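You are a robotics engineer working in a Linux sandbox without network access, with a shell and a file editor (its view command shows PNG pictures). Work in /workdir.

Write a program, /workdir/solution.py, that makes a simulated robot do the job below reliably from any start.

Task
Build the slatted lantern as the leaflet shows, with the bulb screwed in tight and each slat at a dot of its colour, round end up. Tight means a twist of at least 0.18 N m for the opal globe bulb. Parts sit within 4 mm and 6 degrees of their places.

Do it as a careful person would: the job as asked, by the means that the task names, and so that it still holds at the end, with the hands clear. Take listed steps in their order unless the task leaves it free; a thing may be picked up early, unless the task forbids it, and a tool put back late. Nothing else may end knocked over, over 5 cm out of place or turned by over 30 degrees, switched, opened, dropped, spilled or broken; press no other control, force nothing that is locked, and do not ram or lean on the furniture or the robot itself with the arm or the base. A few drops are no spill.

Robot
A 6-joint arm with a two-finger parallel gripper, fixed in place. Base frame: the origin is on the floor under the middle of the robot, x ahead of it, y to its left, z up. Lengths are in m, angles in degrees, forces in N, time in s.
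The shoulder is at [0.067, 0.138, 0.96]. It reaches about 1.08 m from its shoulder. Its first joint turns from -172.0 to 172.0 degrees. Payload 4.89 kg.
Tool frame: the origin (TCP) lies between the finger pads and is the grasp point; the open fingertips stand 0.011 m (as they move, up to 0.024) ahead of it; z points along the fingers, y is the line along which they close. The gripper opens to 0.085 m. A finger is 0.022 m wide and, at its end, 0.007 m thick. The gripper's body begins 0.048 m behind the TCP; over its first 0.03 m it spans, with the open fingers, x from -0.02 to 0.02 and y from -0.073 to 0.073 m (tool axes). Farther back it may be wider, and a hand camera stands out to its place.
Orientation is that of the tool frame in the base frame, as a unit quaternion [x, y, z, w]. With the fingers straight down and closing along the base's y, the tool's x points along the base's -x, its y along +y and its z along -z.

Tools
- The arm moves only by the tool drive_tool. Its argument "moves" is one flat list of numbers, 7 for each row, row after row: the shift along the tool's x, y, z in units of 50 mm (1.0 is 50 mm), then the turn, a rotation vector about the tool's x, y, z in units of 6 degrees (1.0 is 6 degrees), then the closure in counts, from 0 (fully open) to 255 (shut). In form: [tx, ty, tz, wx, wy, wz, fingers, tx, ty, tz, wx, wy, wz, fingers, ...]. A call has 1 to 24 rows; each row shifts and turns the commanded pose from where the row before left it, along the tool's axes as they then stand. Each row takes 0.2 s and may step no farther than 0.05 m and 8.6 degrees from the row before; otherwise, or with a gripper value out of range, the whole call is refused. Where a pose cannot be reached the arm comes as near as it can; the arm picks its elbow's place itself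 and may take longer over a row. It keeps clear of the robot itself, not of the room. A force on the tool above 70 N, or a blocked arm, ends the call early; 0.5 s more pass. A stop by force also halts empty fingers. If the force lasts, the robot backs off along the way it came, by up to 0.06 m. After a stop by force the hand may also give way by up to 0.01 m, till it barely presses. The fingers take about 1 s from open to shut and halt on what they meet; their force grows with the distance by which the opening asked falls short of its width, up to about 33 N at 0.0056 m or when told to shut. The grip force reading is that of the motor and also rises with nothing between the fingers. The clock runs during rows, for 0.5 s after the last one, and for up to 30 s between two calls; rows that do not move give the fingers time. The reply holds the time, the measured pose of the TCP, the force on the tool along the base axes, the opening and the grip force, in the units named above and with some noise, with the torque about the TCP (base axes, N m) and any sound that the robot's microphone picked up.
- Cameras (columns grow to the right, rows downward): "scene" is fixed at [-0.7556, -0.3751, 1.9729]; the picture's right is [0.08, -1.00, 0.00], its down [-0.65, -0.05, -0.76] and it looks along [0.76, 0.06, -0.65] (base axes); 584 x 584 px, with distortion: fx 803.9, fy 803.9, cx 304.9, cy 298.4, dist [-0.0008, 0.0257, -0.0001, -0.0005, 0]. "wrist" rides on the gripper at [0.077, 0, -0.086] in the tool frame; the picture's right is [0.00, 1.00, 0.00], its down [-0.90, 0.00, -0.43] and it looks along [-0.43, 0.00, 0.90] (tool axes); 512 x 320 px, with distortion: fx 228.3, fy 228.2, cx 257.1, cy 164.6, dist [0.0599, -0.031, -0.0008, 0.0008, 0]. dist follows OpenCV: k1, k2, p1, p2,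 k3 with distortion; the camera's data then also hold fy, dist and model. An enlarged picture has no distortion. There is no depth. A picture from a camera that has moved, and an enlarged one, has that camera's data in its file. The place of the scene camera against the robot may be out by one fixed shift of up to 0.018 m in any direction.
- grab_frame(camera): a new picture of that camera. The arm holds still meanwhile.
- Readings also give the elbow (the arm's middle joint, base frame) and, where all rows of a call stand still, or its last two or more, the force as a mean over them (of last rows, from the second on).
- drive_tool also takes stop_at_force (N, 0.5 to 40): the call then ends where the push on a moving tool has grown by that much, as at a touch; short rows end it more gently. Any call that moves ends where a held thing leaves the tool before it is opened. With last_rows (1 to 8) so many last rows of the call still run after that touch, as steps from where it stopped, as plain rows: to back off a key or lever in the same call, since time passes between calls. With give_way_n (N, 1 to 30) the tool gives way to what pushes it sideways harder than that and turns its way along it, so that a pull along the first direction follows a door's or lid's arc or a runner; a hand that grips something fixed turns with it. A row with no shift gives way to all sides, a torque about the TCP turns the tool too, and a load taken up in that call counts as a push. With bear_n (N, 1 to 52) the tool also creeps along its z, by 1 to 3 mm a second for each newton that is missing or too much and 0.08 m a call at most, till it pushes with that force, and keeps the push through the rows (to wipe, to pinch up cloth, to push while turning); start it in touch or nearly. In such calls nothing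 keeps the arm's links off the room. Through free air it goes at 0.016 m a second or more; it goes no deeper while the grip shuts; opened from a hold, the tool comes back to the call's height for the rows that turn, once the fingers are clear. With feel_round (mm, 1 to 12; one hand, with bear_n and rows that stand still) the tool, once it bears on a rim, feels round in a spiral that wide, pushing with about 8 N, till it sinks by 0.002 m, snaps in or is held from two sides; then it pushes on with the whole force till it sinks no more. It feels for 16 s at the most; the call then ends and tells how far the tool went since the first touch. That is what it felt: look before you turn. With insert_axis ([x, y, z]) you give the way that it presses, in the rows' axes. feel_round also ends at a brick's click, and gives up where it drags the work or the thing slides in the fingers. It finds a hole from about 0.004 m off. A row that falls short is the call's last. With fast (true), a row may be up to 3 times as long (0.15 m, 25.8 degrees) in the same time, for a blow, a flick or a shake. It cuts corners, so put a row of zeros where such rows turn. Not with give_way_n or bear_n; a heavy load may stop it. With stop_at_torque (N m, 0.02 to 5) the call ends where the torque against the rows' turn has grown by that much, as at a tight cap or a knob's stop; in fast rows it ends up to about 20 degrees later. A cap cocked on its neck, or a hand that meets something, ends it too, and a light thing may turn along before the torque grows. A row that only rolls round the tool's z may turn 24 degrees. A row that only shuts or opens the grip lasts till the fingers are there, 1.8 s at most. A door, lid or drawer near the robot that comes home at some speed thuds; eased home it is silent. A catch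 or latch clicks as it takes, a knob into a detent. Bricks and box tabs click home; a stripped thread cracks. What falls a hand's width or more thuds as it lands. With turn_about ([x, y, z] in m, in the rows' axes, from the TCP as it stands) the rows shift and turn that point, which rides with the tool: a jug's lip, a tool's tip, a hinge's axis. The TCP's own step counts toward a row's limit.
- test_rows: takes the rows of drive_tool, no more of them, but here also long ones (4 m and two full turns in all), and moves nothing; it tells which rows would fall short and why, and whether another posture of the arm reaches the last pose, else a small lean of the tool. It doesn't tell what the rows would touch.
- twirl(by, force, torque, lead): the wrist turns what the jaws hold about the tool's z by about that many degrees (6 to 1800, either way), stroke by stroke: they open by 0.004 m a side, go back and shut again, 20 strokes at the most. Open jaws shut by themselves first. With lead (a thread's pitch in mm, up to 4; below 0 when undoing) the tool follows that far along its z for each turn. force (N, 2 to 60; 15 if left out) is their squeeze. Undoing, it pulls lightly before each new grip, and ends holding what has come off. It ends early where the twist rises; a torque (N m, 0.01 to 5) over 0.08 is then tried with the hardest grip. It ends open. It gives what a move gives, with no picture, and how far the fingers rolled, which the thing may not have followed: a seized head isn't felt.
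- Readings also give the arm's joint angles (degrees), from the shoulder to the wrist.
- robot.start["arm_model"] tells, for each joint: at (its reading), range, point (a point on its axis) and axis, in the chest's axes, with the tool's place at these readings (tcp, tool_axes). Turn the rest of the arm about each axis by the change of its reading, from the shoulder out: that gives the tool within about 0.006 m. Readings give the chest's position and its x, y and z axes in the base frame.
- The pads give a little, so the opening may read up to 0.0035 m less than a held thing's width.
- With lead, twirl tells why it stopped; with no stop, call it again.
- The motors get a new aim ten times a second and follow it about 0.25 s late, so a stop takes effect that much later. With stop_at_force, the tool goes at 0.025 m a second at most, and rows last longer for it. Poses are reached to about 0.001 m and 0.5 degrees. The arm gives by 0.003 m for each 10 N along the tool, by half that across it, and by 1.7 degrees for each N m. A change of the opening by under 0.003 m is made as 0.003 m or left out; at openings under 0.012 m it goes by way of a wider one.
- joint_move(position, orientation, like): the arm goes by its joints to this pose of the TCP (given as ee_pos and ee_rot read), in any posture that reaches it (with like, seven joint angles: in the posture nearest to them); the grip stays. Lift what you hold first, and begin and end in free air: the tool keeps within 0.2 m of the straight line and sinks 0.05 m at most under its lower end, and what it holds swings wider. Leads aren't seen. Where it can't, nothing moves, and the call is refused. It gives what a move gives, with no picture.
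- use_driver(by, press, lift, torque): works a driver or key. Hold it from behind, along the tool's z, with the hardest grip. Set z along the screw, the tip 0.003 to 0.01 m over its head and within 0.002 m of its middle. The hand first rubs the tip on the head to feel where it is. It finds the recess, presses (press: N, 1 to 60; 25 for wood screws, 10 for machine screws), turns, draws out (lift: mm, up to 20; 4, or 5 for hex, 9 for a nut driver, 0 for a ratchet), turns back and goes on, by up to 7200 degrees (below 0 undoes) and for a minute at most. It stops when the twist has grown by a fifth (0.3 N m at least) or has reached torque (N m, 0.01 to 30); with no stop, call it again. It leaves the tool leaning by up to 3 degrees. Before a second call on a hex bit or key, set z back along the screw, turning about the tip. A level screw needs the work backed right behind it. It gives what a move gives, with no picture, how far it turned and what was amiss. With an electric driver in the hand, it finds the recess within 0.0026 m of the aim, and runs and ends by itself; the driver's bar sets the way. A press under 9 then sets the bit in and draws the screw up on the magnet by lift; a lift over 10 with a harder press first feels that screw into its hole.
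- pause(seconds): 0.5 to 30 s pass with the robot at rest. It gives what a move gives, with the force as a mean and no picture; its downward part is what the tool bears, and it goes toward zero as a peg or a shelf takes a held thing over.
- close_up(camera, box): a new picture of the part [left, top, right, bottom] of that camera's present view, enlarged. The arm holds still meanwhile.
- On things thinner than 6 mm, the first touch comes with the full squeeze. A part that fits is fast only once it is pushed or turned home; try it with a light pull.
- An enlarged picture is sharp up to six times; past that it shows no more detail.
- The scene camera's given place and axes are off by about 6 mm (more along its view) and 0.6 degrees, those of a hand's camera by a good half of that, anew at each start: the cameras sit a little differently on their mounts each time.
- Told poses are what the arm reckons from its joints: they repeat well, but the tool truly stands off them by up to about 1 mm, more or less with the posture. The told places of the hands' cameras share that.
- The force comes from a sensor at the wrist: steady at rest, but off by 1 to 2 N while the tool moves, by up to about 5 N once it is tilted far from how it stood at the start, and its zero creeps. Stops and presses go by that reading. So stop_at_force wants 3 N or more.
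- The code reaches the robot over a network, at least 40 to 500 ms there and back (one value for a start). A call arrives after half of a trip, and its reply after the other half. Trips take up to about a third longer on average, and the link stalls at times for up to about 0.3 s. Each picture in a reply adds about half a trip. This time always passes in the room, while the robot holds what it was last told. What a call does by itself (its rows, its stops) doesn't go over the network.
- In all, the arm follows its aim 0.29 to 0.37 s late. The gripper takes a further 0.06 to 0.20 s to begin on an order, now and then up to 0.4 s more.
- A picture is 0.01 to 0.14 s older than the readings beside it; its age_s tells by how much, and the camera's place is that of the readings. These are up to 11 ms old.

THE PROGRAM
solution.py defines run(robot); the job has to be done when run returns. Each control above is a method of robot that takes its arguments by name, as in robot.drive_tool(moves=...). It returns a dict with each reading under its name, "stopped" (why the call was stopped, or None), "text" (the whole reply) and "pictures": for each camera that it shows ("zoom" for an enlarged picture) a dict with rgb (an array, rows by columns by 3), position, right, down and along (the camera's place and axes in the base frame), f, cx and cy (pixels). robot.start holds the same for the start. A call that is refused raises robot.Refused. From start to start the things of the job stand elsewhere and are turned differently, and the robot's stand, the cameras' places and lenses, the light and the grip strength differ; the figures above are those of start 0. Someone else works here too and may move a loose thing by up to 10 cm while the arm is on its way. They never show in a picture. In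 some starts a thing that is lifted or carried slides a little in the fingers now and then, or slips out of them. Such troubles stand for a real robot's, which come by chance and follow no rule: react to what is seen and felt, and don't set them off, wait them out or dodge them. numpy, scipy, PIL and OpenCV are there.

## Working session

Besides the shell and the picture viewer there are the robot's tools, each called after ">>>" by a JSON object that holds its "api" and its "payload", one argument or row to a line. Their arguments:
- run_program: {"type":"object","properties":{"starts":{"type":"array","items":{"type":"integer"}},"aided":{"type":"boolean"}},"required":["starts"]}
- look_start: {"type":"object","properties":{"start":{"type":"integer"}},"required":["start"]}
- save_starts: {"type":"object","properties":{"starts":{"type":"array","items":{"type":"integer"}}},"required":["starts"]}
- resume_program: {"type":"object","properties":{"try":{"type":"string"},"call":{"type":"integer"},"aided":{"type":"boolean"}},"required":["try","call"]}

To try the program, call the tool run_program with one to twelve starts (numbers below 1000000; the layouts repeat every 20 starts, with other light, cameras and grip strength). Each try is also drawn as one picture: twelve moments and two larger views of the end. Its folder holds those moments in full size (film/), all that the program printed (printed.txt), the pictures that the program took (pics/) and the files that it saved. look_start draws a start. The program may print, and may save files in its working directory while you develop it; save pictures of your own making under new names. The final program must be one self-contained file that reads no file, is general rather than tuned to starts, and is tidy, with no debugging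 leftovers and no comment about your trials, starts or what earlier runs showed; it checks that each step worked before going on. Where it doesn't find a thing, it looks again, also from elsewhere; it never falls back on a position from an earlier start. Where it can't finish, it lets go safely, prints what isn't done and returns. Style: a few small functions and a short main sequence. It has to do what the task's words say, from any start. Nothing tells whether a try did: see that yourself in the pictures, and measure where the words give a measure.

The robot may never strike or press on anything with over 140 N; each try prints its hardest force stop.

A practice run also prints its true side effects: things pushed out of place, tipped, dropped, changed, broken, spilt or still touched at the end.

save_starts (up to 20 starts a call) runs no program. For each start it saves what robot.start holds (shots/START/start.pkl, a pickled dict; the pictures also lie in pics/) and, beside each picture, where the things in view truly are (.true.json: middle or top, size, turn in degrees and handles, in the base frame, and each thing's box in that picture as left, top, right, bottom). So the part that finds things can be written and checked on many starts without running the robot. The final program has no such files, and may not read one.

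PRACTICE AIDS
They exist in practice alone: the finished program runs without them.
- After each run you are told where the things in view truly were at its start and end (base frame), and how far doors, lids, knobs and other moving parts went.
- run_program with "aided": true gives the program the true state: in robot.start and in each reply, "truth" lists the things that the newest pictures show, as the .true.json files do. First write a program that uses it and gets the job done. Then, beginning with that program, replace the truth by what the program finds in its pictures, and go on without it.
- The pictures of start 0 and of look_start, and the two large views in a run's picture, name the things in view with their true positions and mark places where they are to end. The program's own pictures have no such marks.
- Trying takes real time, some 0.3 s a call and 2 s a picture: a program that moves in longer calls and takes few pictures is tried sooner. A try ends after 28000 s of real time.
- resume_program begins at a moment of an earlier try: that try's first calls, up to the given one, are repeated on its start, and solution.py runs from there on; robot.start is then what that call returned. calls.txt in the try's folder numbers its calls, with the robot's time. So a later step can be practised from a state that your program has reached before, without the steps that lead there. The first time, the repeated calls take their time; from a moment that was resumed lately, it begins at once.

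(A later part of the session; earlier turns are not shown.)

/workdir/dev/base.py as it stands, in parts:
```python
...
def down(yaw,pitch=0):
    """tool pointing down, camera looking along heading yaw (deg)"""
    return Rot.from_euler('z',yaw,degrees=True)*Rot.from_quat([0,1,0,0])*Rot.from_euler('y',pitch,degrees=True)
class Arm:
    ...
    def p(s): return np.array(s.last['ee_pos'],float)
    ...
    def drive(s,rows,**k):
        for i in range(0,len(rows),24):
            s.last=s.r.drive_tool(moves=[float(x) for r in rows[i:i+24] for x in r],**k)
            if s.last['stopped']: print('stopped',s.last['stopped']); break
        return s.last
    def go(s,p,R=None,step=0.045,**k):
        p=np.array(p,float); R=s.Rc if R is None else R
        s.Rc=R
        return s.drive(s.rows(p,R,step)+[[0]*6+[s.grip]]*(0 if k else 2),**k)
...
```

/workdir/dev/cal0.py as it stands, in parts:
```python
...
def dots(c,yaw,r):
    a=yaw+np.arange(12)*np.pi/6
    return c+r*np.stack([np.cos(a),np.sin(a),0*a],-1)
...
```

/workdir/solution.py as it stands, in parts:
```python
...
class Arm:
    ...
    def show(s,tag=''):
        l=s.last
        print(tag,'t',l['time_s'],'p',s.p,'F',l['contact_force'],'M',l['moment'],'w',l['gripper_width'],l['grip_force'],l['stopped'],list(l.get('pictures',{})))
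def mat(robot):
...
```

>>> {"api": "run_program", "payload": {
  "starts": [4]
}}

```text
start 4: the program ran to its end; ended at 70 s after 59 calls; force stops 0; side effects: none; picture: runs/010_start4/film.png
truly, at the start (base frame, m): diffuser tube middle [0.201, -0.526, 0.809], turned -135.0 degrees; red slat middle [0.616, -0.259, 0.834], turned -45.0 degrees; plain slat middle [0.316, -0.446, 0.834], turned -45.0 degrees; blue slat middle [0.586, -0.289, 0.834], turned -45.0 degrees; red slat middle [0.346, -0.416, 0.834], turned -45.0 degrees; plain slat middle [0.287, -0.476, 0.834], turned -45.0 degrees; blue slat middle [0.646, -0.23, 0.834], turned -45.0 degrees; red slat middle [0.53, -0.232, 0.834], turned -45.0 degrees; plain slat middle [0.343, -0.532, 0.834], turned -45.0 degrees; blue slat middle [0.403, -0.473, 0.834], turned -45.0 degrees; red slat middle [0.373, -0.502, 0.834], turned -45.0 degrees; plain slat middle [0.56, -0.203, 0.834], turned -45.0 degrees; blue slat middle [0.589, -0.173, 0.834], turned -45.0 degrees; lantern lid middle [0.308, -0.624, 0.782], turned -135.0 degrees; opal globe bulb middle [0.678, -0.134, 0.791], turned -135.0 degrees; lantern foot middle [0.484, -0.371, 0.791], turned -135.0 degrees
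truly, at the end (base frame, m): diffuser tube middle [0.201, -0.526, 0.809], turned -135.0 degrees; red slat middle [0.616, -0.259, 0.834], turned -45.0 degrees; plain slat middle [0.316, -0.446, 0.834], turned -45.0 degrees; blue slat middle [0.586, -0.289, 0.834], turned -45.0 degrees; red slat middle [0.346, -0.416, 0.834], turned -45.0 degrees; plain slat middle [0.287, -0.476, 0.834], turned -45.0 degrees; blue slat middle [0.646, -0.23, 0.834], turned -45.0 degrees; red slat middle [0.53, -0.232, 0.834], turned -45.0 degrees; plain slat middle [0.343, -0.532, 0.834], turned -45.0 degrees; blue slat middle [0.403, -0.473, 0.834], turned -45.0 degrees; red slat middle [0.373, -0.502, 0.834], turned -45.0 degrees; plain slat middle [0.56, -0.203, 0.834], turned -45.0 degrees; blue slat middle [0.589, -0.173, 0.834], turned -45.0 degrees; lantern lid middle [0.308, -0.624, 0.782], turned -135.0 degrees; opal globe bulb middle [0.678, -0.134, 0.791], turned -135.0 degrees; lantern foot middle [0.484, -0.371, 0.791], turned -135.0 degrees
[ 0.0774  0.0007 -0.0871] [[-0.0005 -0.9024 -0.4309]
 [ 1.     -0.0002 -0.0008]
 [ 0.0006 -0.4309  0.9024]]
first [-1.04 -0.36 -0.3 ] [-0.09  0.14 -0.19]
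(0.03, 7, 1) [-0.78  0.23  0.27] [-0.23  0.1   0.03]
(0.03, 7, 1) [-0.39  0.42  0.71] [-0.1   0.04  0.02]
(0.03, 7, 1) [-0.44  0.41  0.31] [-0.08 -0.09 -0.13]
(0.01, 3, 1) [-0.34  0.08  0.6 ] [ 0.03 -0.09 -0.13]
(0.01, 3, 1) [-0.67 -0.02  0.9 ] [ 0.03 -0.2  -0.13]
(0.01, 3, 1) [-0.71 -0.32  0.64] [-0.33 -0.07 -0.08]
(0.004, 2, 1) [-0.93 -0.46  0.48] [ 0.17  0.   -0.08]
(0.004, 2, 1) [-1.32 -0.02  0.38] [ 0.07 -0.    0.02]
(0.004, 2, 1) [-0.58 -0.    0.6 ] [-0.05  0.1   0.12]
(0.02, 0, 1) [-0.87  0.41  0.49] [-0.04  0.09  0.12]
(0.02, 0, 1) [-0.98 -0.68  0.18] [-0.02  0.09  0.11]
(0.02, 0, 10) [-0.97 -0.07  0.29] [-0.03  0.09  0.12]
(0.02, 0, 10) [-1.27 -0.07 -0.11] [-0.03  0.09  0.12]
(0.02, 0, 4) [-1.48  0.   -0.51] [-0.04  0.09  0.1 ]
(0.02, 0, 4) [-1.58  0.31 -0.11] [-0.03  0.09  0.1 ]
(0, 5, 1) [-1.29  0.25  0.14] [ 0.1   0.12 -0.27]
(0, 5, 1) [-1.8   0.18 -0.33] [ 0.26 -0.08  0.03]
(0, 5, 5) [-1.55  0.01 -0.02] [ 0.3  -0.13  0.11]
(0, 5, 5) [-1.37 -0.24  0.13] [ 0.05 -0.03  0.14]
```

```bash
cd /workdir; cat dev/base.py > solution.py; cat >> solution.py <<'E'
def run(robot):
    a=Arm(robot)
    a.go([0.5,-0.37,1.05],down(-20))
    def stair(tag,row,n):
        p0,R0=a.p,a.R; out=[]
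        for i in range(n):
            a.drive([[*(np.array(row[:3])/50),*(np.array(row[3:])/6),0]]+[[0]*7]*1)
            out.append(np.r_[R0.inv().apply(a.p-p0)*1e3,(R0.inv()*a.R).as_rotvec(degrees=True)])
        out=np.array(out); print(tag,row)
        for k in range(6):
            if np.abs(out[:,k]).max()>(0.3 if k<3 else 0.2): print('  ','xyzXYZ'[k],' '.join('%.1f'%x for x in out[:,k]))
    stair('a',[0,0.2,0,0,0,0],22)
    stair('b',[0,-0.2,0,0,0,0],16)
    stair('c',[0.2,0,0,0,0,0],16)
    stair('d',[0,0,0.2,0,0,0],16)
    stair('e',[0,0.2,4,0,0,0],12)
    stair('e2',[0,0.2,-4,0,0,0],12)
    stair('f',[0,0,0,0.1,0,0],16)
    stair('g',[0,0,0,0.1,0,3],12)
    stair('h',[0,0.9,0,0,0,0],10)
    stair('i',[0,-2.1,0,0,0,0],10)
    stair('j',[0,3.4,0,0,0,0],10)
E
```

```text
(no output)
```

>>> {"api": "run_program", "payload": {
  "starts": [4]
}}

```text
start 4: the program ran to its end; ended at 194 s after 153 calls; force stops 0; side effects: none; picture: runs/011_start4/film.png
truly, at the start (base frame, m): diffuser tube middle [0.201, -0.526, 0.809], turned -135.0 degrees; red slat middle [0.616, -0.259, 0.834], turned -45.0 degrees; plain slat middle [0.316, -0.446, 0.834], turned -45.0 degrees; blue slat middle [0.586, -0.289, 0.834], turned -45.0 degrees; red slat middle [0.346, -0.416, 0.834], turned -45.0 degrees; plain slat middle [0.287, -0.476, 0.834], turned -45.0 degrees; blue slat middle [0.646, -0.23, 0.834], turned -45.0 degrees; red slat middle [0.53, -0.232, 0.834], turned -45.0 degrees; plain slat middle [0.343, -0.532, 0.834], turned -45.0 degrees; blue slat middle [0.403, -0.473, 0.834], turned -45.0 degrees; red slat middle [0.373, -0.502, 0.834], turned -45.0 degrees; plain slat middle [0.56, -0.203, 0.834], turned -45.0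 degrees; blue slat middle [0.589, -0.173, 0.834], turned -45.0 degrees; lantern lid middle [0.308, -0.624, 0.782], turned -135.0 degrees; opal globe bulb middle [0.678, -0.134, 0.791], turned -135.0 degrees; lantern foot middle [0.484, -0.371, 0.791], turned -135.0 degrees
truly, at the end (base frame, m): diffuser tube middle [0.201, -0.526, 0.809], turned -135.0 degrees; red slat middle [0.616, -0.259, 0.834], turned -45.0 degrees; plain slat middle [0.316, -0.446, 0.834], turned -45.0 degrees; blue slat middle [0.586, -0.289, 0.834], turned -45.0 degrees; red slat middle [0.346, -0.416, 0.834], turned -45.0 degrees; plain slat middle [0.287, -0.476, 0.834], turned -45.0 degrees; blue slat middle [0.646, -0.23, 0.834], turned -45.0 degrees; red slat middle [0.53, -0.232, 0.834], turned -45.0 degrees; plain slat middle [0.343, -0.532, 0.834], turned -45.0 degrees; blue slat middle [0.403, -0.473, 0.834], turned -45.0 degrees; red slat middle [0.373, -0.502, 0.834], turned -45.0 degrees; plain slat middle [0.56, -0.203, 0.834], turned -45.0 degrees; blue slat middle [0.589, -0.173, 0.834], turned -45.0 degrees; lantern lid middle [0.308, -0.624, 0.782], turned -135.0 degrees; opal globe bulb middle [0.678, -0.134, 0.791], turned -135.0 degrees; lantern foot middle [0.484, -0.371, 0.791], turned -135.0 degrees
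a [0, 0.2, 0, 0, 0, 0]
   x 0.0 -0.9 -0.8 -0.8 -0.3 -0.3 -0.3 -0.3 -0.3 -0.3 0.3 0.2 -0.7 -0.6 -0.6 -0.2 -0.2 -0.2 -0.2 -0.2 -0.2 -0.4
   y 0.1 0.8 0.7 0.7 1.5 1.5 1.5 1.5 1.4 1.5 2.5 2.4 2.8 2.8 2.8 3.7 3.7 3.7 3.7 3.7 3.7 4.6
   z -0.0 -0.3 -0.3 -0.3 -0.1 -0.1 -0.1 -0.1 -0.1 -0.1 -0.1 -0.1 -0.0 -0.0 -0.0 -0.2 -0.2 -0.2 -0.2 -0.2 -0.2 -0.2
b [0, -0.2, 0, 0, 0, 0]
   y -0.0 -0.1 -0.0 -1.1 -1.0 -1.0 -1.0 -2.0 -2.0 -2.0 -2.0 -2.0 -2.7 -2.7 -2.6 -2.6
c [0.2, 0, 0, 0, 0, 0]
   x 0.0 0.7 0.7 0.7 0.7 0.7 0.7 1.8 1.8 1.8 1.8 2.2 2.2 3.0 3.0 3.0
   y 0.0 -0.7 -0.7 -0.7 -0.7 -0.7 -0.7 -1.2 -1.2 -1.2 -1.2 -0.2 -0.2 -0.7 -0.7 -0.7
d [0, 0, 0.2, 0, 0, 0]
   z 0.0 0.0 0.0 1.0 1.0 1.0 1.0 1.0 2.0 1.9 2.0 2.0 2.0 3.2 3.2 3.1
e [0, 0.2, 4, 0, 0, 0]
   x 0.1 -0.1 -0.0 0.4 0.4 0.4 0.3 -0.1 -0.3 -0.0 0.0 -0.0
   y 0.2 0.0 0.3 1.1 1.0 0.9 0.9 1.4 1.3 2.2 2.1 1.9
   z 4.0 8.0 12.1 16.4 20.2 24.3 28.0 32.0 35.9 39.7 43.8 48.2
e2 [0, 0.2, -4, 0, 0, 0]
   x 0.1 0.6 0.6 -0.2 -0.4 -0.3 -0.4 0.3 0.2 0.3 0.3 0.3
   y 0.2 1.1 1.2 1.6 1.5 1.4 1.4 2.3 2.4 2.6 2.5 2.3
   z -4.0 -8.3 -12.1 -16.0 -20.3 -24.5 -28.0 -32.2 -36.2 -40.4 -44.2 -48.3
f [0, 0, 0, 0.1, 0, 0]
   y 0.0 0.0 0.0 0.0 0.1 0.0 0.1 0.1 0.1 0.2 0.1 0.1 0.1 0.1 0.1 0.3
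   X 0.0 0.0 0.0 0.5 0.5 0.5 0.5 0.7 0.7 1.1 1.1 1.1 1.1 1.1 1.1 1.6
   Y 0.0 0.0 0.0 -0.3 -0.3 -0.3 -0.3 0.1 0.1 -0.1 -0.1 -0.1 -0.1 -0.1 -0.1 -0.3
g [0, 0, 0, 0.1, 0, 3]
   x -0.0 -0.0 0.0 -0.0 -0.0 -0.3 -0.3 -0.3 -0.3 -0.3 -0.3 -0.3
   z -0.1 -0.1 0.0 -0.1 -0.2 0.5 0.2 0.4 0.3 0.4 0.4 0.3
   X 0.0 0.0 0.5 0.5 0.5 0.5 0.5 0.8 0.9 1.1 1.0 1.1
   Y 0.0 0.2 -0.1 0.1 0.1 0.2 0.3 0.2 0.2 0.1 0.2 0.3
   Z 2.8 6.1 8.9 12.0 15.0 18.0 20.8 24.0 26.9 30.1 33.1 36.1
h [0, 0.9, 0, 0, 0, 0]
   x 0.0 0.2 -0.1 0.3 0.0 0.3 -0.4 0.0 -0.4 0.5
   y 0.9 2.2 3.0 3.7 4.6 5.8 6.6 7.5 8.1 8.7
   z -0.0 -0.2 -0.3 -0.2 -0.4 -0.2 -0.4 -0.4 -0.2 -0.7
i [0, -2.1, 0, 0, 0, 0]
   x -0.5 -0.4 -0.5 -0.7 -0.5 -0.5 -0.5 -0.3 -0.4 -0.1
   y -1.3 -3.7 -5.7 -8.1 -10.3 -12.6 -14.7 -16.5 -18.8 -20.6
   z 0.1 0.2 0.3 0.3 0.4 0.7 0.6 0.8 1.0 1.0
j [0, 3.4, 0, 0, 0, 0]
   x -0.7 -0.1 -0.5 0.2 -0.1 -0.7 0.0 -0.6 0.1 -0.4
   y 3.2 6.6 9.8 13.8 16.8 20.1 23.6 26.8 30.5 33.7
   z -0.2 -0.6 -0.6 -0.9 -0.8 -0.9 -0.2 -0.1 -0.4 -0.6
```

```bash
cd /workdir; cat > dev/p1_view.py <<'E'
"""Builds the slatted lantern: bulb, diffuser tube, red, plain and blue slats, lid."""
import cv2
import numpy as np
from scipy import ndimage
from scipy.optimize import least_squares, minimize
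from scipy.spatial.transform import Rotation

# The kit's measures in metres; heights count from the board.
DECK, DOT_RING, DOT_R, SLOT_RING, SLOT_DEPTH = 0.028, 0.050, 0.0036, 0.042, 0.022
SLAT_L, SLAT_W, SLAT_T, HOLDER_TOP = 0.150, 0.018, 0.002, 0.022
BULB_R, BULB_MID, SOCKET_TOP, THREAD_START, PITCH_MM = 0.017, 0.047, 0.065, 0.048, 2.8
TUBE_R, TUBE_H = 0.028, 0.100
LID_R, LID_FACE, LID_H, KNOB_D, LID_SEAT = 0.049, 0.022, 0.046, 0.024, 0.142
COLOURS = ("red", "plain", "blue")

# The hand: widest opening, reach of the shut fingertips, and the camera in tool axes.
OPEN, FINGERTIP = 0.085, 0.0235
LENS = np.array([0.077, 0.0, -0.087])
LENS_AXES = np.array([[0.0, 1.0, 0.0], [-0.9025, 0.0, -0.4307], [-0.4307, 0.0, 0.9025]])
UP = np.array([0.0, 0.0, 1.0])


class Trouble(Exception):
    """A step could not be done."""


# ---------------------------------------------------------------- geometry and pictures

def heading(angle):
    """Level unit vector(s) at these angles in radians."""
    angle = np.asarray(angle, float)
    return np.stack([np.cos(angle), np.sin(angle), np.zeros_like(angle)], -1)


def downward(yaw, pitch=0.0):
    """Fingers down, camera looking towards yaw; a pitch of 0.44 makes it look straight down."""
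    return Rotation.from_euler("ZY", [yaw, np.pi + pitch])


def nearest_turn(angle, wanted, period):
    """The angle, give or take whole periods, that lies nearest to the wanted one."""
    return wanted + (angle - wanted + period / 2) % period - period / 2


def level_grid(middle, half, step):
    """Points of a level square round the middle, as rows (y) by columns (x)."""
    x, y = np.meshgrid(*[np.arange(-half, half + step / 2, step)] * 2)
    return np.stack([x, y, np.zeros_like(x)], -1) + middle


class View:
    """A picture with its camera; mount is the camera's offset and turn from its told pose."""

    def __init__(self, picture, mount=np.zeros(6)):
        self.picture = picture
        self.rgb = picture["rgb"].astype(np.float32)
        self.told = Rotation.from_matrix(np.array([picture[k] for k in ("right", "down", "along")]).T)
        self.focal = np.array([picture["f"], picture.get("fy", picture["f"])])
        self.centre = np.array([picture["cx"], picture["cy"]])
        self.dist = np.array(picture.get("dist", np.zeros(5)), float)
        self.remount(mount)

    def remount(self, mount):
        self.place = self.picture["position"] + self.told.apply(mount[:3])
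        self.axes = (self.told * Rotation.from_rotvec(mount[3:6])).as_matrix()
        return self

    def project(self, points):
        local = (points - self.place) @ self.axes
        x, y = np.moveaxis(np.clip(local[..., :2] / np.maximum(local[..., 2:], 1e-3), -1.6, 1.6), -1, 0)
        k1, k2, p1, p2, k3 = self.dist
        r2 = x * x + y * y
        k = 1 + r2 * (k1 + r2 * (k2 + r2 * k3))
        bent = [x * k + 2 * p1 * x * y + p2 * (r2 + 2 * x * x), y * k + p1 * (r2 + 2 * y * y) + 2 * p2 * x * y]
        return np.stack(bent, -1) * self.focal + self.centre

    def sample(self, points, image=None, border=0.0):
        """Values of the picture, or of a map of it, at a two-dimensional array of points."""
        uv = self.project(points).astype(np.float32)
        return cv2.remap(self.rgb if image is None else image, uv[..., 0], uv[..., 1], cv2.INTER_LINEAR,
                         borderValue=(border,) * 3)

    def shows(self, points, margin=2):
        uv = self.project(points)
        return ((uv > margin) & (uv < np.array(self.rgb.shape[1::-1]) - 1 - margin)).all(-1)


def fit_circle(view, centre, radius, reach, normal=UP, rays=36):
    """Fits the sharpest round edge near the given one; returns centre, radius and misfit."""
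    turn = Rotation.align_vectors([normal], [UP])[0]
    flat = heading(np.arange(rays) * 2 * np.pi / rays)
    spokes, rows = turn.apply(flat), np.arange(rays)
    radii = radius + np.linspace(-reach, reach, 41)
    for _ in range(3):
        profile = view.sample(centre + spokes[:, None] * radii[:, None])
        slope = np.linalg.norm(ndimage.gaussian_filter1d(profile, 2, axis=1, order=1, mode="nearest"), axis=2)
        k = slope[:, 1:-1].argmax(1) + 1
        before, peak, after = slope[rows, k - 1], slope[rows, k], slope[rows, k + 1]
        between = np.clip((before - after) / (2 * (before - 2 * peak + after) - 1e-9), -1, 1)
        found = radii[k] + between * reach / 20
        fit = least_squares(lambda p: (flat[:, :2] @ p[:2] + p[2] - found) / reach, [0, 0, radius],
                            loss="cauchy", f_scale=0.05, x_scale=reach)
        centre = centre + turn.apply([fit.x[0], fit.x[1], 0])
    return centre, fit.x[2], np.median(np.abs(fit.fun)) * reach


# ---------------------------------------------------------------- the foot

def ring_points(centre, angle, radius=DOT_RING):
    return centre + radius * heading(angle + np.arange(12) * np.pi / 6)


def ring_match(view, middle, half, step):
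    """The best match of twelve light dots on brown wood in a level square: score, centre, angle."""
    grid = level_grid(middle, half + 0.06, step)
    log = np.log(view.sample(grid, border=128.0) + 12)
    blur = lambda image, size: cv2.GaussianBlur(image, (0, 0), size / step)
    dot = np.clip(blur(log[..., 2], 0.0015) - blur(log[..., 2], 0.005), -0.12, 0.12) / 0.12
    brown = np.clip(blur(log[..., 0] - log[..., 1], 0.002) / 0.3, 0, 1)
    gap = 0.5 * brown - np.maximum(dot, 0)
    edge = int(0.056 / step)

    def total(image, angle):
        shifts = np.rint(ring_points(0, angle)[:, :2] / step).astype(int) + edge
        size = len(image) - 2 * edge
        return sum(image[y:y + size, x:x + size] for x, y in shifts) / 12

    best = (-np.inf,)
    for angle in np.radians(np.arange(0, 30, 2.0)):
        score = total(dot, angle) + total(gap, angle + np.pi / 12)
        row, column = np.unravel_index(score.argmax(), score.shape)
        if score[row, column] > best[0]:
            best = score[row, column], grid[row + edge, column + edge], angle
    return best


def search_ring(view, middle, half, heights, step):
    """Tries the heights along the line of sight through the middle."""
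    along = (middle - view.place) / (middle - view.place)[2]
    return max((ring_match(view, middle + along * (z - middle[2]), half, step) for z in heights),
               key=lambda match: match[0])


def measure_dots(view, centre, angle):
    """Pixels of the twelve dots near their expected places, and which of them were seen well."""
    expected = ring_points(centre, angle)
    fits = [fit_circle(view, dot, DOT_R, 0.002) for dot in expected]
    good = np.array([misfit < 0.00018 and abs(radius - DOT_R) < 0.0004 for _, radius, misfit in fits])
    return view.project(np.array([fit[0] for fit in fits])), good & view.shows(expected, 8)
E
cat > /tmp/t.py <<'E'
import sys,pickle,json,time; sys.path.insert(0,'dev')
from p1_view import *
np.set_printoptions(precision=3,suppress=True,linewidth=200)
U=np.array([1,-1,0])/2**.5
for i in range(20):
    s=pickle.load(open(f'shots/{i}/start.pkl','rb'))
    t=json.load(open(f'shots/{i}/pics/000_scene.true.json'))['things']
    F=np.mean([x['centre'] for x in t if 'slat' in x['name']],0)+0.025*U; F[2]=0.787
    v=View(s['pictures']['scene']); t0=time.time()
    mid=v.place+v.axes[:,2]*(0.8-v.place[2])/v.axes[2,2]
    sc,c,a=search_ring(v,mid,0.45,np.arange(0.65,0.93,0.04),0.002)
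    ray=(c-v.place); c2=v.place+ray*(0.787-v.place[2])/ray[2]
    off=ring_match(v,F+[0.0,0.5,0],0.4,0.002)[0],ring_match(v,F+[0.5,0,0],0.4,0.002)[0]
    print(i,round(sc,2),c-F,c2-F,round(np.degrees(a)),np.round(off,2),round(time.time()-t0,1),mid-F)
E
python3 /tmp/t.py
```

```text
0 1.11 [ 0.111  0.139 -0.017] [ 0.091  0.137 -0.   ] 14 [0.99 0.88] 0.5 [0.09  0.066 0.013]
1 1.18 [ 0.015 -0.091 -0.097] [-0.001  0.028  0.   ] 6 [1.02 1.12] 0.5 [-0.126 -0.121  0.013]
2 1.23 [ 0.022  0.033 -0.017] [0.023 0.05  0.   ] 12 [0.91 0.96] 0.5 [-0.104 -0.067  0.013]
3 1.13 [-0.002 -0.052 -0.137] [0.014 0.048 0.   ] 12 [0.95 0.74] 0.5 [-0.143 -0.067  0.013]
4 1.19 [-0.057 -0.027 -0.017] [-0.075 -0.029  0.   ] 10 [0.8  0.76] 0.5 [0.088 0.019 0.013]
5 1.17 [-0.183 -0.225 -0.137] [-0.165 -0.104  0.   ] 16 [0.9  0.83] 0.5 [-0.138 -0.034  0.013]
6 1.17 [ 0.007 -0.009 -0.097] [0.04  0.077 0.   ] 20 [0.92 0.92] 0.5 [ 0.011 -0.084  0.013]
7 1.06 [ 0.012  0.007 -0.017] [0.018 0.016 0.   ] 24 [0.83 0.7 ] 0.5 [-0.034 -0.047  0.013]
8 1.09 [-0.107 -0.022  0.143] [-0.013 -0.004  0.   ] 4 [0.89 0.89] 0.5 [-0.023  0.151  0.013]
9 1.25 [-0.001 -0.042 -0.017] [-0.001 -0.029  0.   ] 14 [0.82 0.84] 0.5 [-0.115 -0.051  0.013]
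10 1.24 [ 0.297  0.205 -0.137] [0.115 0.156 0.   ] 2 [0.94 0.94] 0.5 [0.1   0.01  0.013]
11 1.2 [-0.036 -0.11  -0.137] [0.009 0.024 0.   ] 12 [0.82 0.82] 0.5 [ 0.018 -0.097  0.013]
12 1.22 [ 0.005  0.012 -0.057] [-0.031 -0.008 -0.   ] 2 [0.82 0.82] 0.5 [0.032 0.038 0.013]
13 1.09 [ 0.006 -0.019 -0.017] [ 0.005 -0.004  0.   ] 14 [0.96 0.92] 0.5 [ 0.02  -0.077  0.013]
14 1.26 [ 0.001 -0.01  -0.017] [0.009 0.008 0.   ] 12 [0.9  0.86] 0.5 [-0.077 -0.066  0.013]
15 1.19 [ 0.023 -0.016 -0.017] [0.023 0.    0.   ] 14 [0.95 0.95] 0.5 [-0.1   -0.08   0.013]
16 1.19 [-0.163 -0.013  0.103] [-0.031 -0.001  0.   ] 16 [0.99 0.99] 0.5 [0.111 0.009 0.013]
17 1.18 [0.024 0.088 0.103] [0.018 0.028 0.   ] 26 [0.85 0.93] 0.5 [-0.015 -0.052  0.013]
18 1.17 [0.08  0.046 0.023] [0.07  0.021 0.   ] 16 [0.8  0.83] 0.4 [-0.076 -0.092  0.013]
19 1.11 [-0.008 -0.037 -0.057] [-0.006  0.021  0.   ] 2 [0.89 0.91] 0.5 [-0.13  -0.063  0.013]
```

```bash
cd /workdir; python3 - <<'E'
s=open('dev/p1_view.py').read()
a=s.index('def ring_match'); b=s.index('def search_ring')
s=s[:a]+'''def ring_match(view, middle, half, step):
    """The best match of twelve light dots on brown wood in a level square: score, centre, angle."""
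    grid = level_grid(middle, half + 0.06, step)
    log = cv2.GaussianBlur(np.log(view.sample(grid, border=128.0) + 12), (0, 0), 0.0013 / step)
    around = np.zeros((2 * int(0.01 / step) + 1,) * 2, np.uint8)
    cv2.circle(around, (len(around) // 2,) * 2, int(round(0.0075 / step)), 1)
    dot = np.clip((log[..., 2] - cv2.dilate(log[..., 2], around)) / 0.2, 0, 1)
    brown = np.clip(cv2.filter2D(log[..., 0] - log[..., 1], -1, around / around.sum()) / 0.25, 0, 1)
    dot = cv2.GaussianBlur(cv2.dilate(dot * brown, np.ones((2 * int(0.002 / step) + 1,) * 2)), (0, 0), 0.0015 / step)
    edge = int(0.056 / step)
    size = len(dot) - 2 * edge
    best = (-np.inf,)
    for angle in np.radians(np.arange(0, 30, 2.0)):
        shifts = np.rint(ring_points(0, angle)[:, :2] / step).astype(int) + edge
        score = sum(dot[y:y + size, x:x + size] for x, y in shifts) / 12
        row, column = np.unravel_index(score.argmax(), score.shape)
        if score[row, column] > best[0]:
            best = score[row, column], grid[row + edge, column + edge], angle
    return best


'''+s[b:]
open('dev/p1_view.py','w').write(s)
E
python3 /tmp/t.py
```

```text
0 0.62 [ 0.009  0.005 -0.017] [-0.009  0.004 -0.   ] 14 [0.17 0.12] 0.4 [0.09  0.066 0.013]
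1 0.74 [0.01  0.016 0.023] [ 0.014 -0.014  0.   ] 14 [0.17 0.22] 0.4 [-0.126 -0.121  0.013]
2 0.66 [ 0.004 -0.025 -0.017] [ 0.006 -0.007  0.   ] 16 [0.12 0.18] 0.4 [-0.104 -0.067  0.013]
3 0.88 [-0.002  0.01   0.023] [-0.005 -0.008  0.   ] 14 [0.07 0.19] 0.4 [-0.143 -0.067  0.013]
4 0.66 [ 0.015  0.025 -0.017] [-0.005  0.022  0.   ] 16 [0.19 0.17] 0.4 [0.088 0.019 0.013]
5 0.91 [-0.007 -0.012 -0.017] [-0.008  0.001  0.   ] 16 [0.18 0.19] 0.4 [-0.138 -0.034  0.013]
6 0.69 [ 0.021  0.005 -0.017] [0.027 0.021 0.   ] 14 [0.17 0.21] 0.4 [ 0.011 -0.084  0.013]
7 0.9 [-0.016 -0.015 -0.017] [-0.01  -0.006  0.   ] 14 [0.11 0.18] 0.4 [-0.034 -0.047  0.013]
8 0.87 [0.    0.012 0.023] [0.016 0.016 0.   ] 14 [0.17 0.17] 0.4 [-0.023  0.151  0.013]
9 0.87 [-0.002 -0.006  0.023] [-0.001 -0.025  0.   ] 14 [0.06 0.19] 0.4 [-0.115 -0.051  0.013]
10 0.66 [ 0.019  0.004 -0.017] [-0.001  0.001  0.   ] 16 [0.17 0.2 ] 0.4 [0.1   0.01  0.013]
11 0.74 [0.011 0.003 0.023] [ 0.003 -0.021  0.   ] 16 [0.07 0.17] 0.4 [ 0.018 -0.097  0.013]
12 0.88 [-0.023  0.006  0.023] [-0.008  0.015 -0.   ] 16 [0.18 0.14] 0.4 [0.032 0.038 0.013]
13 0.87 [ 0.006 -0.017 -0.017] [ 0.005 -0.002  0.   ] 14 [0.17 0.19] 0.4 [ 0.02  -0.077  0.013]
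14 0.73 [-0.003 -0.008 -0.017] [0.005 0.01  0.   ] 14 [0.17 0.17] 0.4 [-0.077 -0.066  0.013]
15 0.85 [ 0.023 -0.014 -0.017] [0.023 0.002 0.   ] 16 [0.17 0.2 ] 0.4 [-0.1   -0.08   0.013]
16 0.66 [-0.027  0.006  0.023] [0.004 0.009 0.   ] 14 [0.17 0.18] 0.4 [0.111 0.009 0.013]
17 0.95 [-0.004 -0.011 -0.017] [-0.002 -0.     0.   ] 16 [0.17 0.2 ] 0.4 [-0.015 -0.052  0.013]
18 0.69 [0.018 0.026 0.023] [0.006 0.    0.   ] 16 [0.16 0.17] 0.4 [-0.076 -0.092  0.013]
19 0.66 [ 0.017 -0.02  -0.017] [ 0.017 -0.002  0.   ] 16 [0.17 0.19] 0.4 [-0.13  -0.063  0.013]
```

```bash
cd /workdir; cat > dev/p2_hand.py <<'E'


# ---------------------------------------------------------------- the hand

class Hand:
    """The arm, its gripper and its camera. It keeps count of the commanded pose."""

    def __init__(self, robot):
        self.robot, self.reading = robot, robot.start
        self.aim, self.aim_turn = self.place, self.turn
        self.opening = OPEN
        self.mount = np.zeros(6)

    place = property(lambda self: np.array(self.reading["ee_pos"], float))
    turn = property(lambda self: Rotation.from_quat(self.reading["ee_rot"]))
    width = property(lambda self: self.reading["gripper_width"])
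    force = property(lambda self: np.array(self.reading["contact_force"], float))

    def take_reading(self, reading, lost_aim):
        """The arm rests within a small step of its command; a stop moves the command to the arm."""
        self.reading = reading
        if lost_aim:
            self.aim = self.place
            if "row's line" not in (reading["stopped"] or ""):
                self.aim_turn = self.turn
        self.aim = self.place + np.clip(self.aim - self.place, -0.0009, 0.0009)
        lag = np.clip((self.aim_turn * self.turn.inv()).as_rotvec(), -0.0065, 0.0065)
        self.aim_turn = Rotation.from_rotvec(lag) * self.turn

    def drive(self, rows, **options):
        """Runs rows of shift and turn; returns why they were stopped, or None."""
        closure = float(np.clip(255 * (1 - self.opening / OPEN), 0, 255))
        for first in range(0, len(rows), 24):
            moves = [float(x) for row in rows[first:first + 24] for x in (*row, closure)]
            self.reading = self.robot.drive_tool(moves=moves, **options)
            if self.reading["stopped"]:
                break
        self.take_reading(self.reading, self.reading["stopped"])
        return self.reading["stopped"]

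    def move(self, *places, turn=None, step=0.04, rest=2, **options):
        """Straight lines through the places, turning on the longest; returns why it stopped, or None."""
        places = [self.aim, *places]
        lengths = np.linalg.norm(np.diff(places, axis=0), axis=1)
        rows = []
        for leg, length in enumerate(lengths):
            swing = np.zeros(3)
            if turn is not None and leg == lengths.argmax():
                swing = (self.aim_turn.inv() * turn).as_rotvec()
            count = int(max(1, np.ceil(length / step), np.ceil(np.linalg.norm(swing) / np.radians(8))))
            for _ in range(count):
                shift = self.aim_turn.inv().apply((places[leg + 1] - places[leg]) / count)
                rows.append([*shift / 0.05, *np.degrees(swing / count) / 6])
                self.aim_turn = self.aim_turn * Rotation.from_rotvec(swing / count)
        self.aim = np.array(places[-1], float)
        return self.drive(rows + [[0] * 6] * rest, **options)

    def go(self, *places, **options):
        """A move through free air, which has to arrive."""
        stopped = self.move(*places, **options)
        if stopped or np.linalg.norm(self.place - places[-1]) > 0.004:
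            raise Trouble(f"the hand did not arrive ({stopped})")

    def feel(self, place, force, step=0.002):
        """Creeps towards a place; tells whether it touched something on the way."""
        return bool(self.move(place, step=step, rest=0, stop_at_force=force))

    def at_height(self, z):
        return np.array([*self.aim[:2], z])

    def travel(self, place, turn, height, **options):
        """Up to the height, across, and down to the place."""
        height = max(height, place[2])
        corners = [self.at_height(height)] if self.aim[2] < height - 0.002 else []
        self.go(*corners, np.array([*place[:2], height]), turn=turn, rest=1 if height > place[2] else 3, **options)
        if height > place[2]:
            self.go(place, rest=3, **options)

    def grip(self, opening):
        self.opening = opening
        self.drive([[0] * 6])
        return self.width

    def look(self, point=None, zoom=1):
        """A picture from the hand, enlarged round a point if one is given."""
        if point is None:
            return View(self.robot.grab_frame(camera="wrist")["pictures"]["wrist"], self.mount)
        whole = dict(self.robot.start["pictures"]["wrist"], position=self.place + self.turn.apply(LENS))
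        whole.update(zip(("right", "down", "along"), self.turn.apply(LENS_AXES)))
        return enlarge(self.robot, "wrist", View(whole, self.mount), point, zoom).remount(self.mount)


def enlarge(robot, camera, whole, point, zoom):
    size = np.array(whole.rgb.shape[1::-1])
    half = size / zoom / 2
    middle = np.clip(whole.project(point), half, size - half)
    box = [float(x) for x in (*(middle - half), *(middle + half))]
    return View(robot.close_up(camera=camera, box=box)["pictures"]["zoom"])


# ---------------------------------------------------------------- finding the foot

class Foot:
    """The middle of the foot's deck, the angle of its first dot and the colours of all dots."""

    def __init__(self, centre, angle):
        self.centre, self.angle = centre, angle
        self.colours, self.facing = None, np.arctan2(centre[1], centre[0])

    board = property(lambda self: self.centre[2] - DECK)

    def point(self, ahead=0.0, left=0.0, height=0.0):
        """A point by its place from the foot and its height over the board."""
        return (self.centre + ahead * heading(self.facing) + left * heading(self.facing + np.pi / 2)
                + (height - DECK) * UP)


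def spot_foot(hand):
    """A rough place of the foot: from the scene camera, else from the hand's camera sweeping round."""
    for _ in range(2):
        view = View(hand.robot.grab_frame(camera="scene")["pictures"]["scene"])
        middle = view.place + view.axes[:, 2] * (0.8 - view.place[2]) / view.axes[2, 2]
        score, centre, angle = search_ring(view, middle, 0.5, np.arange(0.6, 1.0, 0.03), 0.002)
        if score > 0.4:
            yield Foot(centre, angle)
        for yaw in np.radians([-40, 0, 40, 0, -40, -80]):
            place = 0.5 * heading(yaw) + 1.2 * UP
            hand.travel(place, downward(yaw), place[2])
            middle = 0.6 * heading(yaw) + 0.8 * UP
            score, centre, angle = search_ring(hand.look(), middle, 0.35, np.arange(0.6, 1.0, 0.015), 0.002)
            if score > 0.4:
                yield Foot(centre, angle)


def sight_dots(hand, foot, zoom, slack, depth=0.0):
    """Looks at the ring of dots from where the hand is; returns the view, pixels and their quality."""
    view = hand.look(foot.centre, zoom)
    heights = foot.centre[2] + np.arange(-depth, depth + 1e-6, 0.005)
    score, centre, angle = search_ring(view, foot.centre, slack, heights, 0.001)
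    pixels, good = measure_dots(view, centre, nearest_turn(angle, foot.angle, np.pi / 6))
    if score < 0.3 or good.sum() < 6:
        raise Trouble("the foot's dots are not to be seen")
    return view, pixels, good


def adjust(hand, foot, sights, with_mount):
    """Fits the foot's pose, and if asked the camera's mount, to the dots that were sighted."""
    def misfit(p):
        mount = p[4:] if with_mount else hand.mount
        return np.concatenate([(view.remount(mount).project(ring_points(p[:3], p[3])) - pixels)[good].ravel()
                               for view, pixels, good in sights] + [p[4:] / 0.02])

    guess = np.r_[foot.centre, foot.angle, hand.mount if with_mount else []]
    fit = least_squares(misfit, guess, loss="soft_l1", f_scale=0.5, x_scale=0.001)
    if np.median(np.abs(fit.fun)) > 1.0:
        raise Trouble("the views of the foot do not agree")
    foot.centre, foot.angle = fit.x[:3], fit.x[3]
    if with_mount:
        hand.mount = fit.x[4:]


def read_dots(foot, sights):
    """The four bluest dots are blue, the four reddest red, the others plain."""
    patches = ring_points(foot.centre, foot.angle)[:, None] + 0.0015 * heading(np.arange(6))
    log = np.median([np.log(view.sample(patches).mean(1) + 5) for view, _, _ in sights], axis=0)
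    colours = np.array(["plain"] * 12)
    colours[np.argsort(log[:, 0] - log[:, 1])[-4:]] = "red"
    colours[np.argsort(log[:, 2] - log[:, 0])[-4:]] = "blue"
    return list(colours)


def measure_foot(hand, foot):
    """Measures the foot, and with it the hand camera, from several sides."""
    hand.travel(foot.point(height=0.34), downward(foot.facing), foot.board + 0.34)
    adjust(hand, foot, [sight_dots(hand, foot, 2, 0.07, 0.08)], False)
    sights = []
    for yaw, pitch in ((0, -0.26), (0, 0.44), (-1.6, 0), (0, 0), (1.6, 0)):
        turn = downward(foot.facing + yaw, pitch)
        hand.go(foot.centre - turn.apply([0, 0, 0.19]), turn=turn, rest=4)
        sights.append(sight_dots(hand, foot, 2.6, 0.015, 0.01))
    adjust(hand, foot, sights, True)
    foot.colours = read_dots(foot, sights)
    foot.facing = nearest_turn(foot.angle + foot.colours.index("red") * np.pi / 6, foot.facing, np.pi / 2)


def find_foot(hand):
    for foot in spot_foot(hand):
        try:
            measure_foot(hand, foot)
            return foot
        except Trouble as trouble:
            print("looking for the foot again:", trouble)
    raise Trouble("the lantern's foot was not found")
E
cat dev/p1_view.py dev/p2_hand.py > solution.py; cat >> solution.py <<'E'
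import pickle
def run(robot):
    hand=Hand(robot); foot=find_foot(hand)
    print(np.round(foot.centre*1e3,1),round(np.degrees(foot.facing),2),''.join(c[0] for c in foot.colours),np.round(hand.mount[:3]*1e3,2),np.round(np.degrees(hand.mount[3:]),2))
    D=dict(foot=(foot.centre,foot.angle,foot.facing),mount=hand.mount,pics={},ee={})
    def keep(n,v): D['pics'][n]=v.picture; D['ee'][n]=(hand.place,hand.turn.as_quat())
    R=downward(foot.facing)
    for v in (0.32,0.18,0.04,-0.04,-0.18,-0.32):
        hand.travel(foot.point(-0.065,v,0.30),R,foot.board+0.3); keep(v,hand.look())
    for n,u,v,h,z in (('tube',-0.09,-0.3105,0.1,2),('lid',0.055,-0.304,0.022,2),('bulb',-0.03,0.304,0.047,3)):
        p=foot.point(u,v,h)
        hand.travel(foot.point(u+0.06,v,0.25),R,foot.board+0.25); keep(n+'0',hand.look(p,2.5))
        hand.travel(foot.point(u,v,h+0.07),R,foot.board+0.25); keep(n+'1',hand.look(p,z))
    pickle.dump(D,open('survey.pkl','wb'))
E
```

```text
(no output)
```

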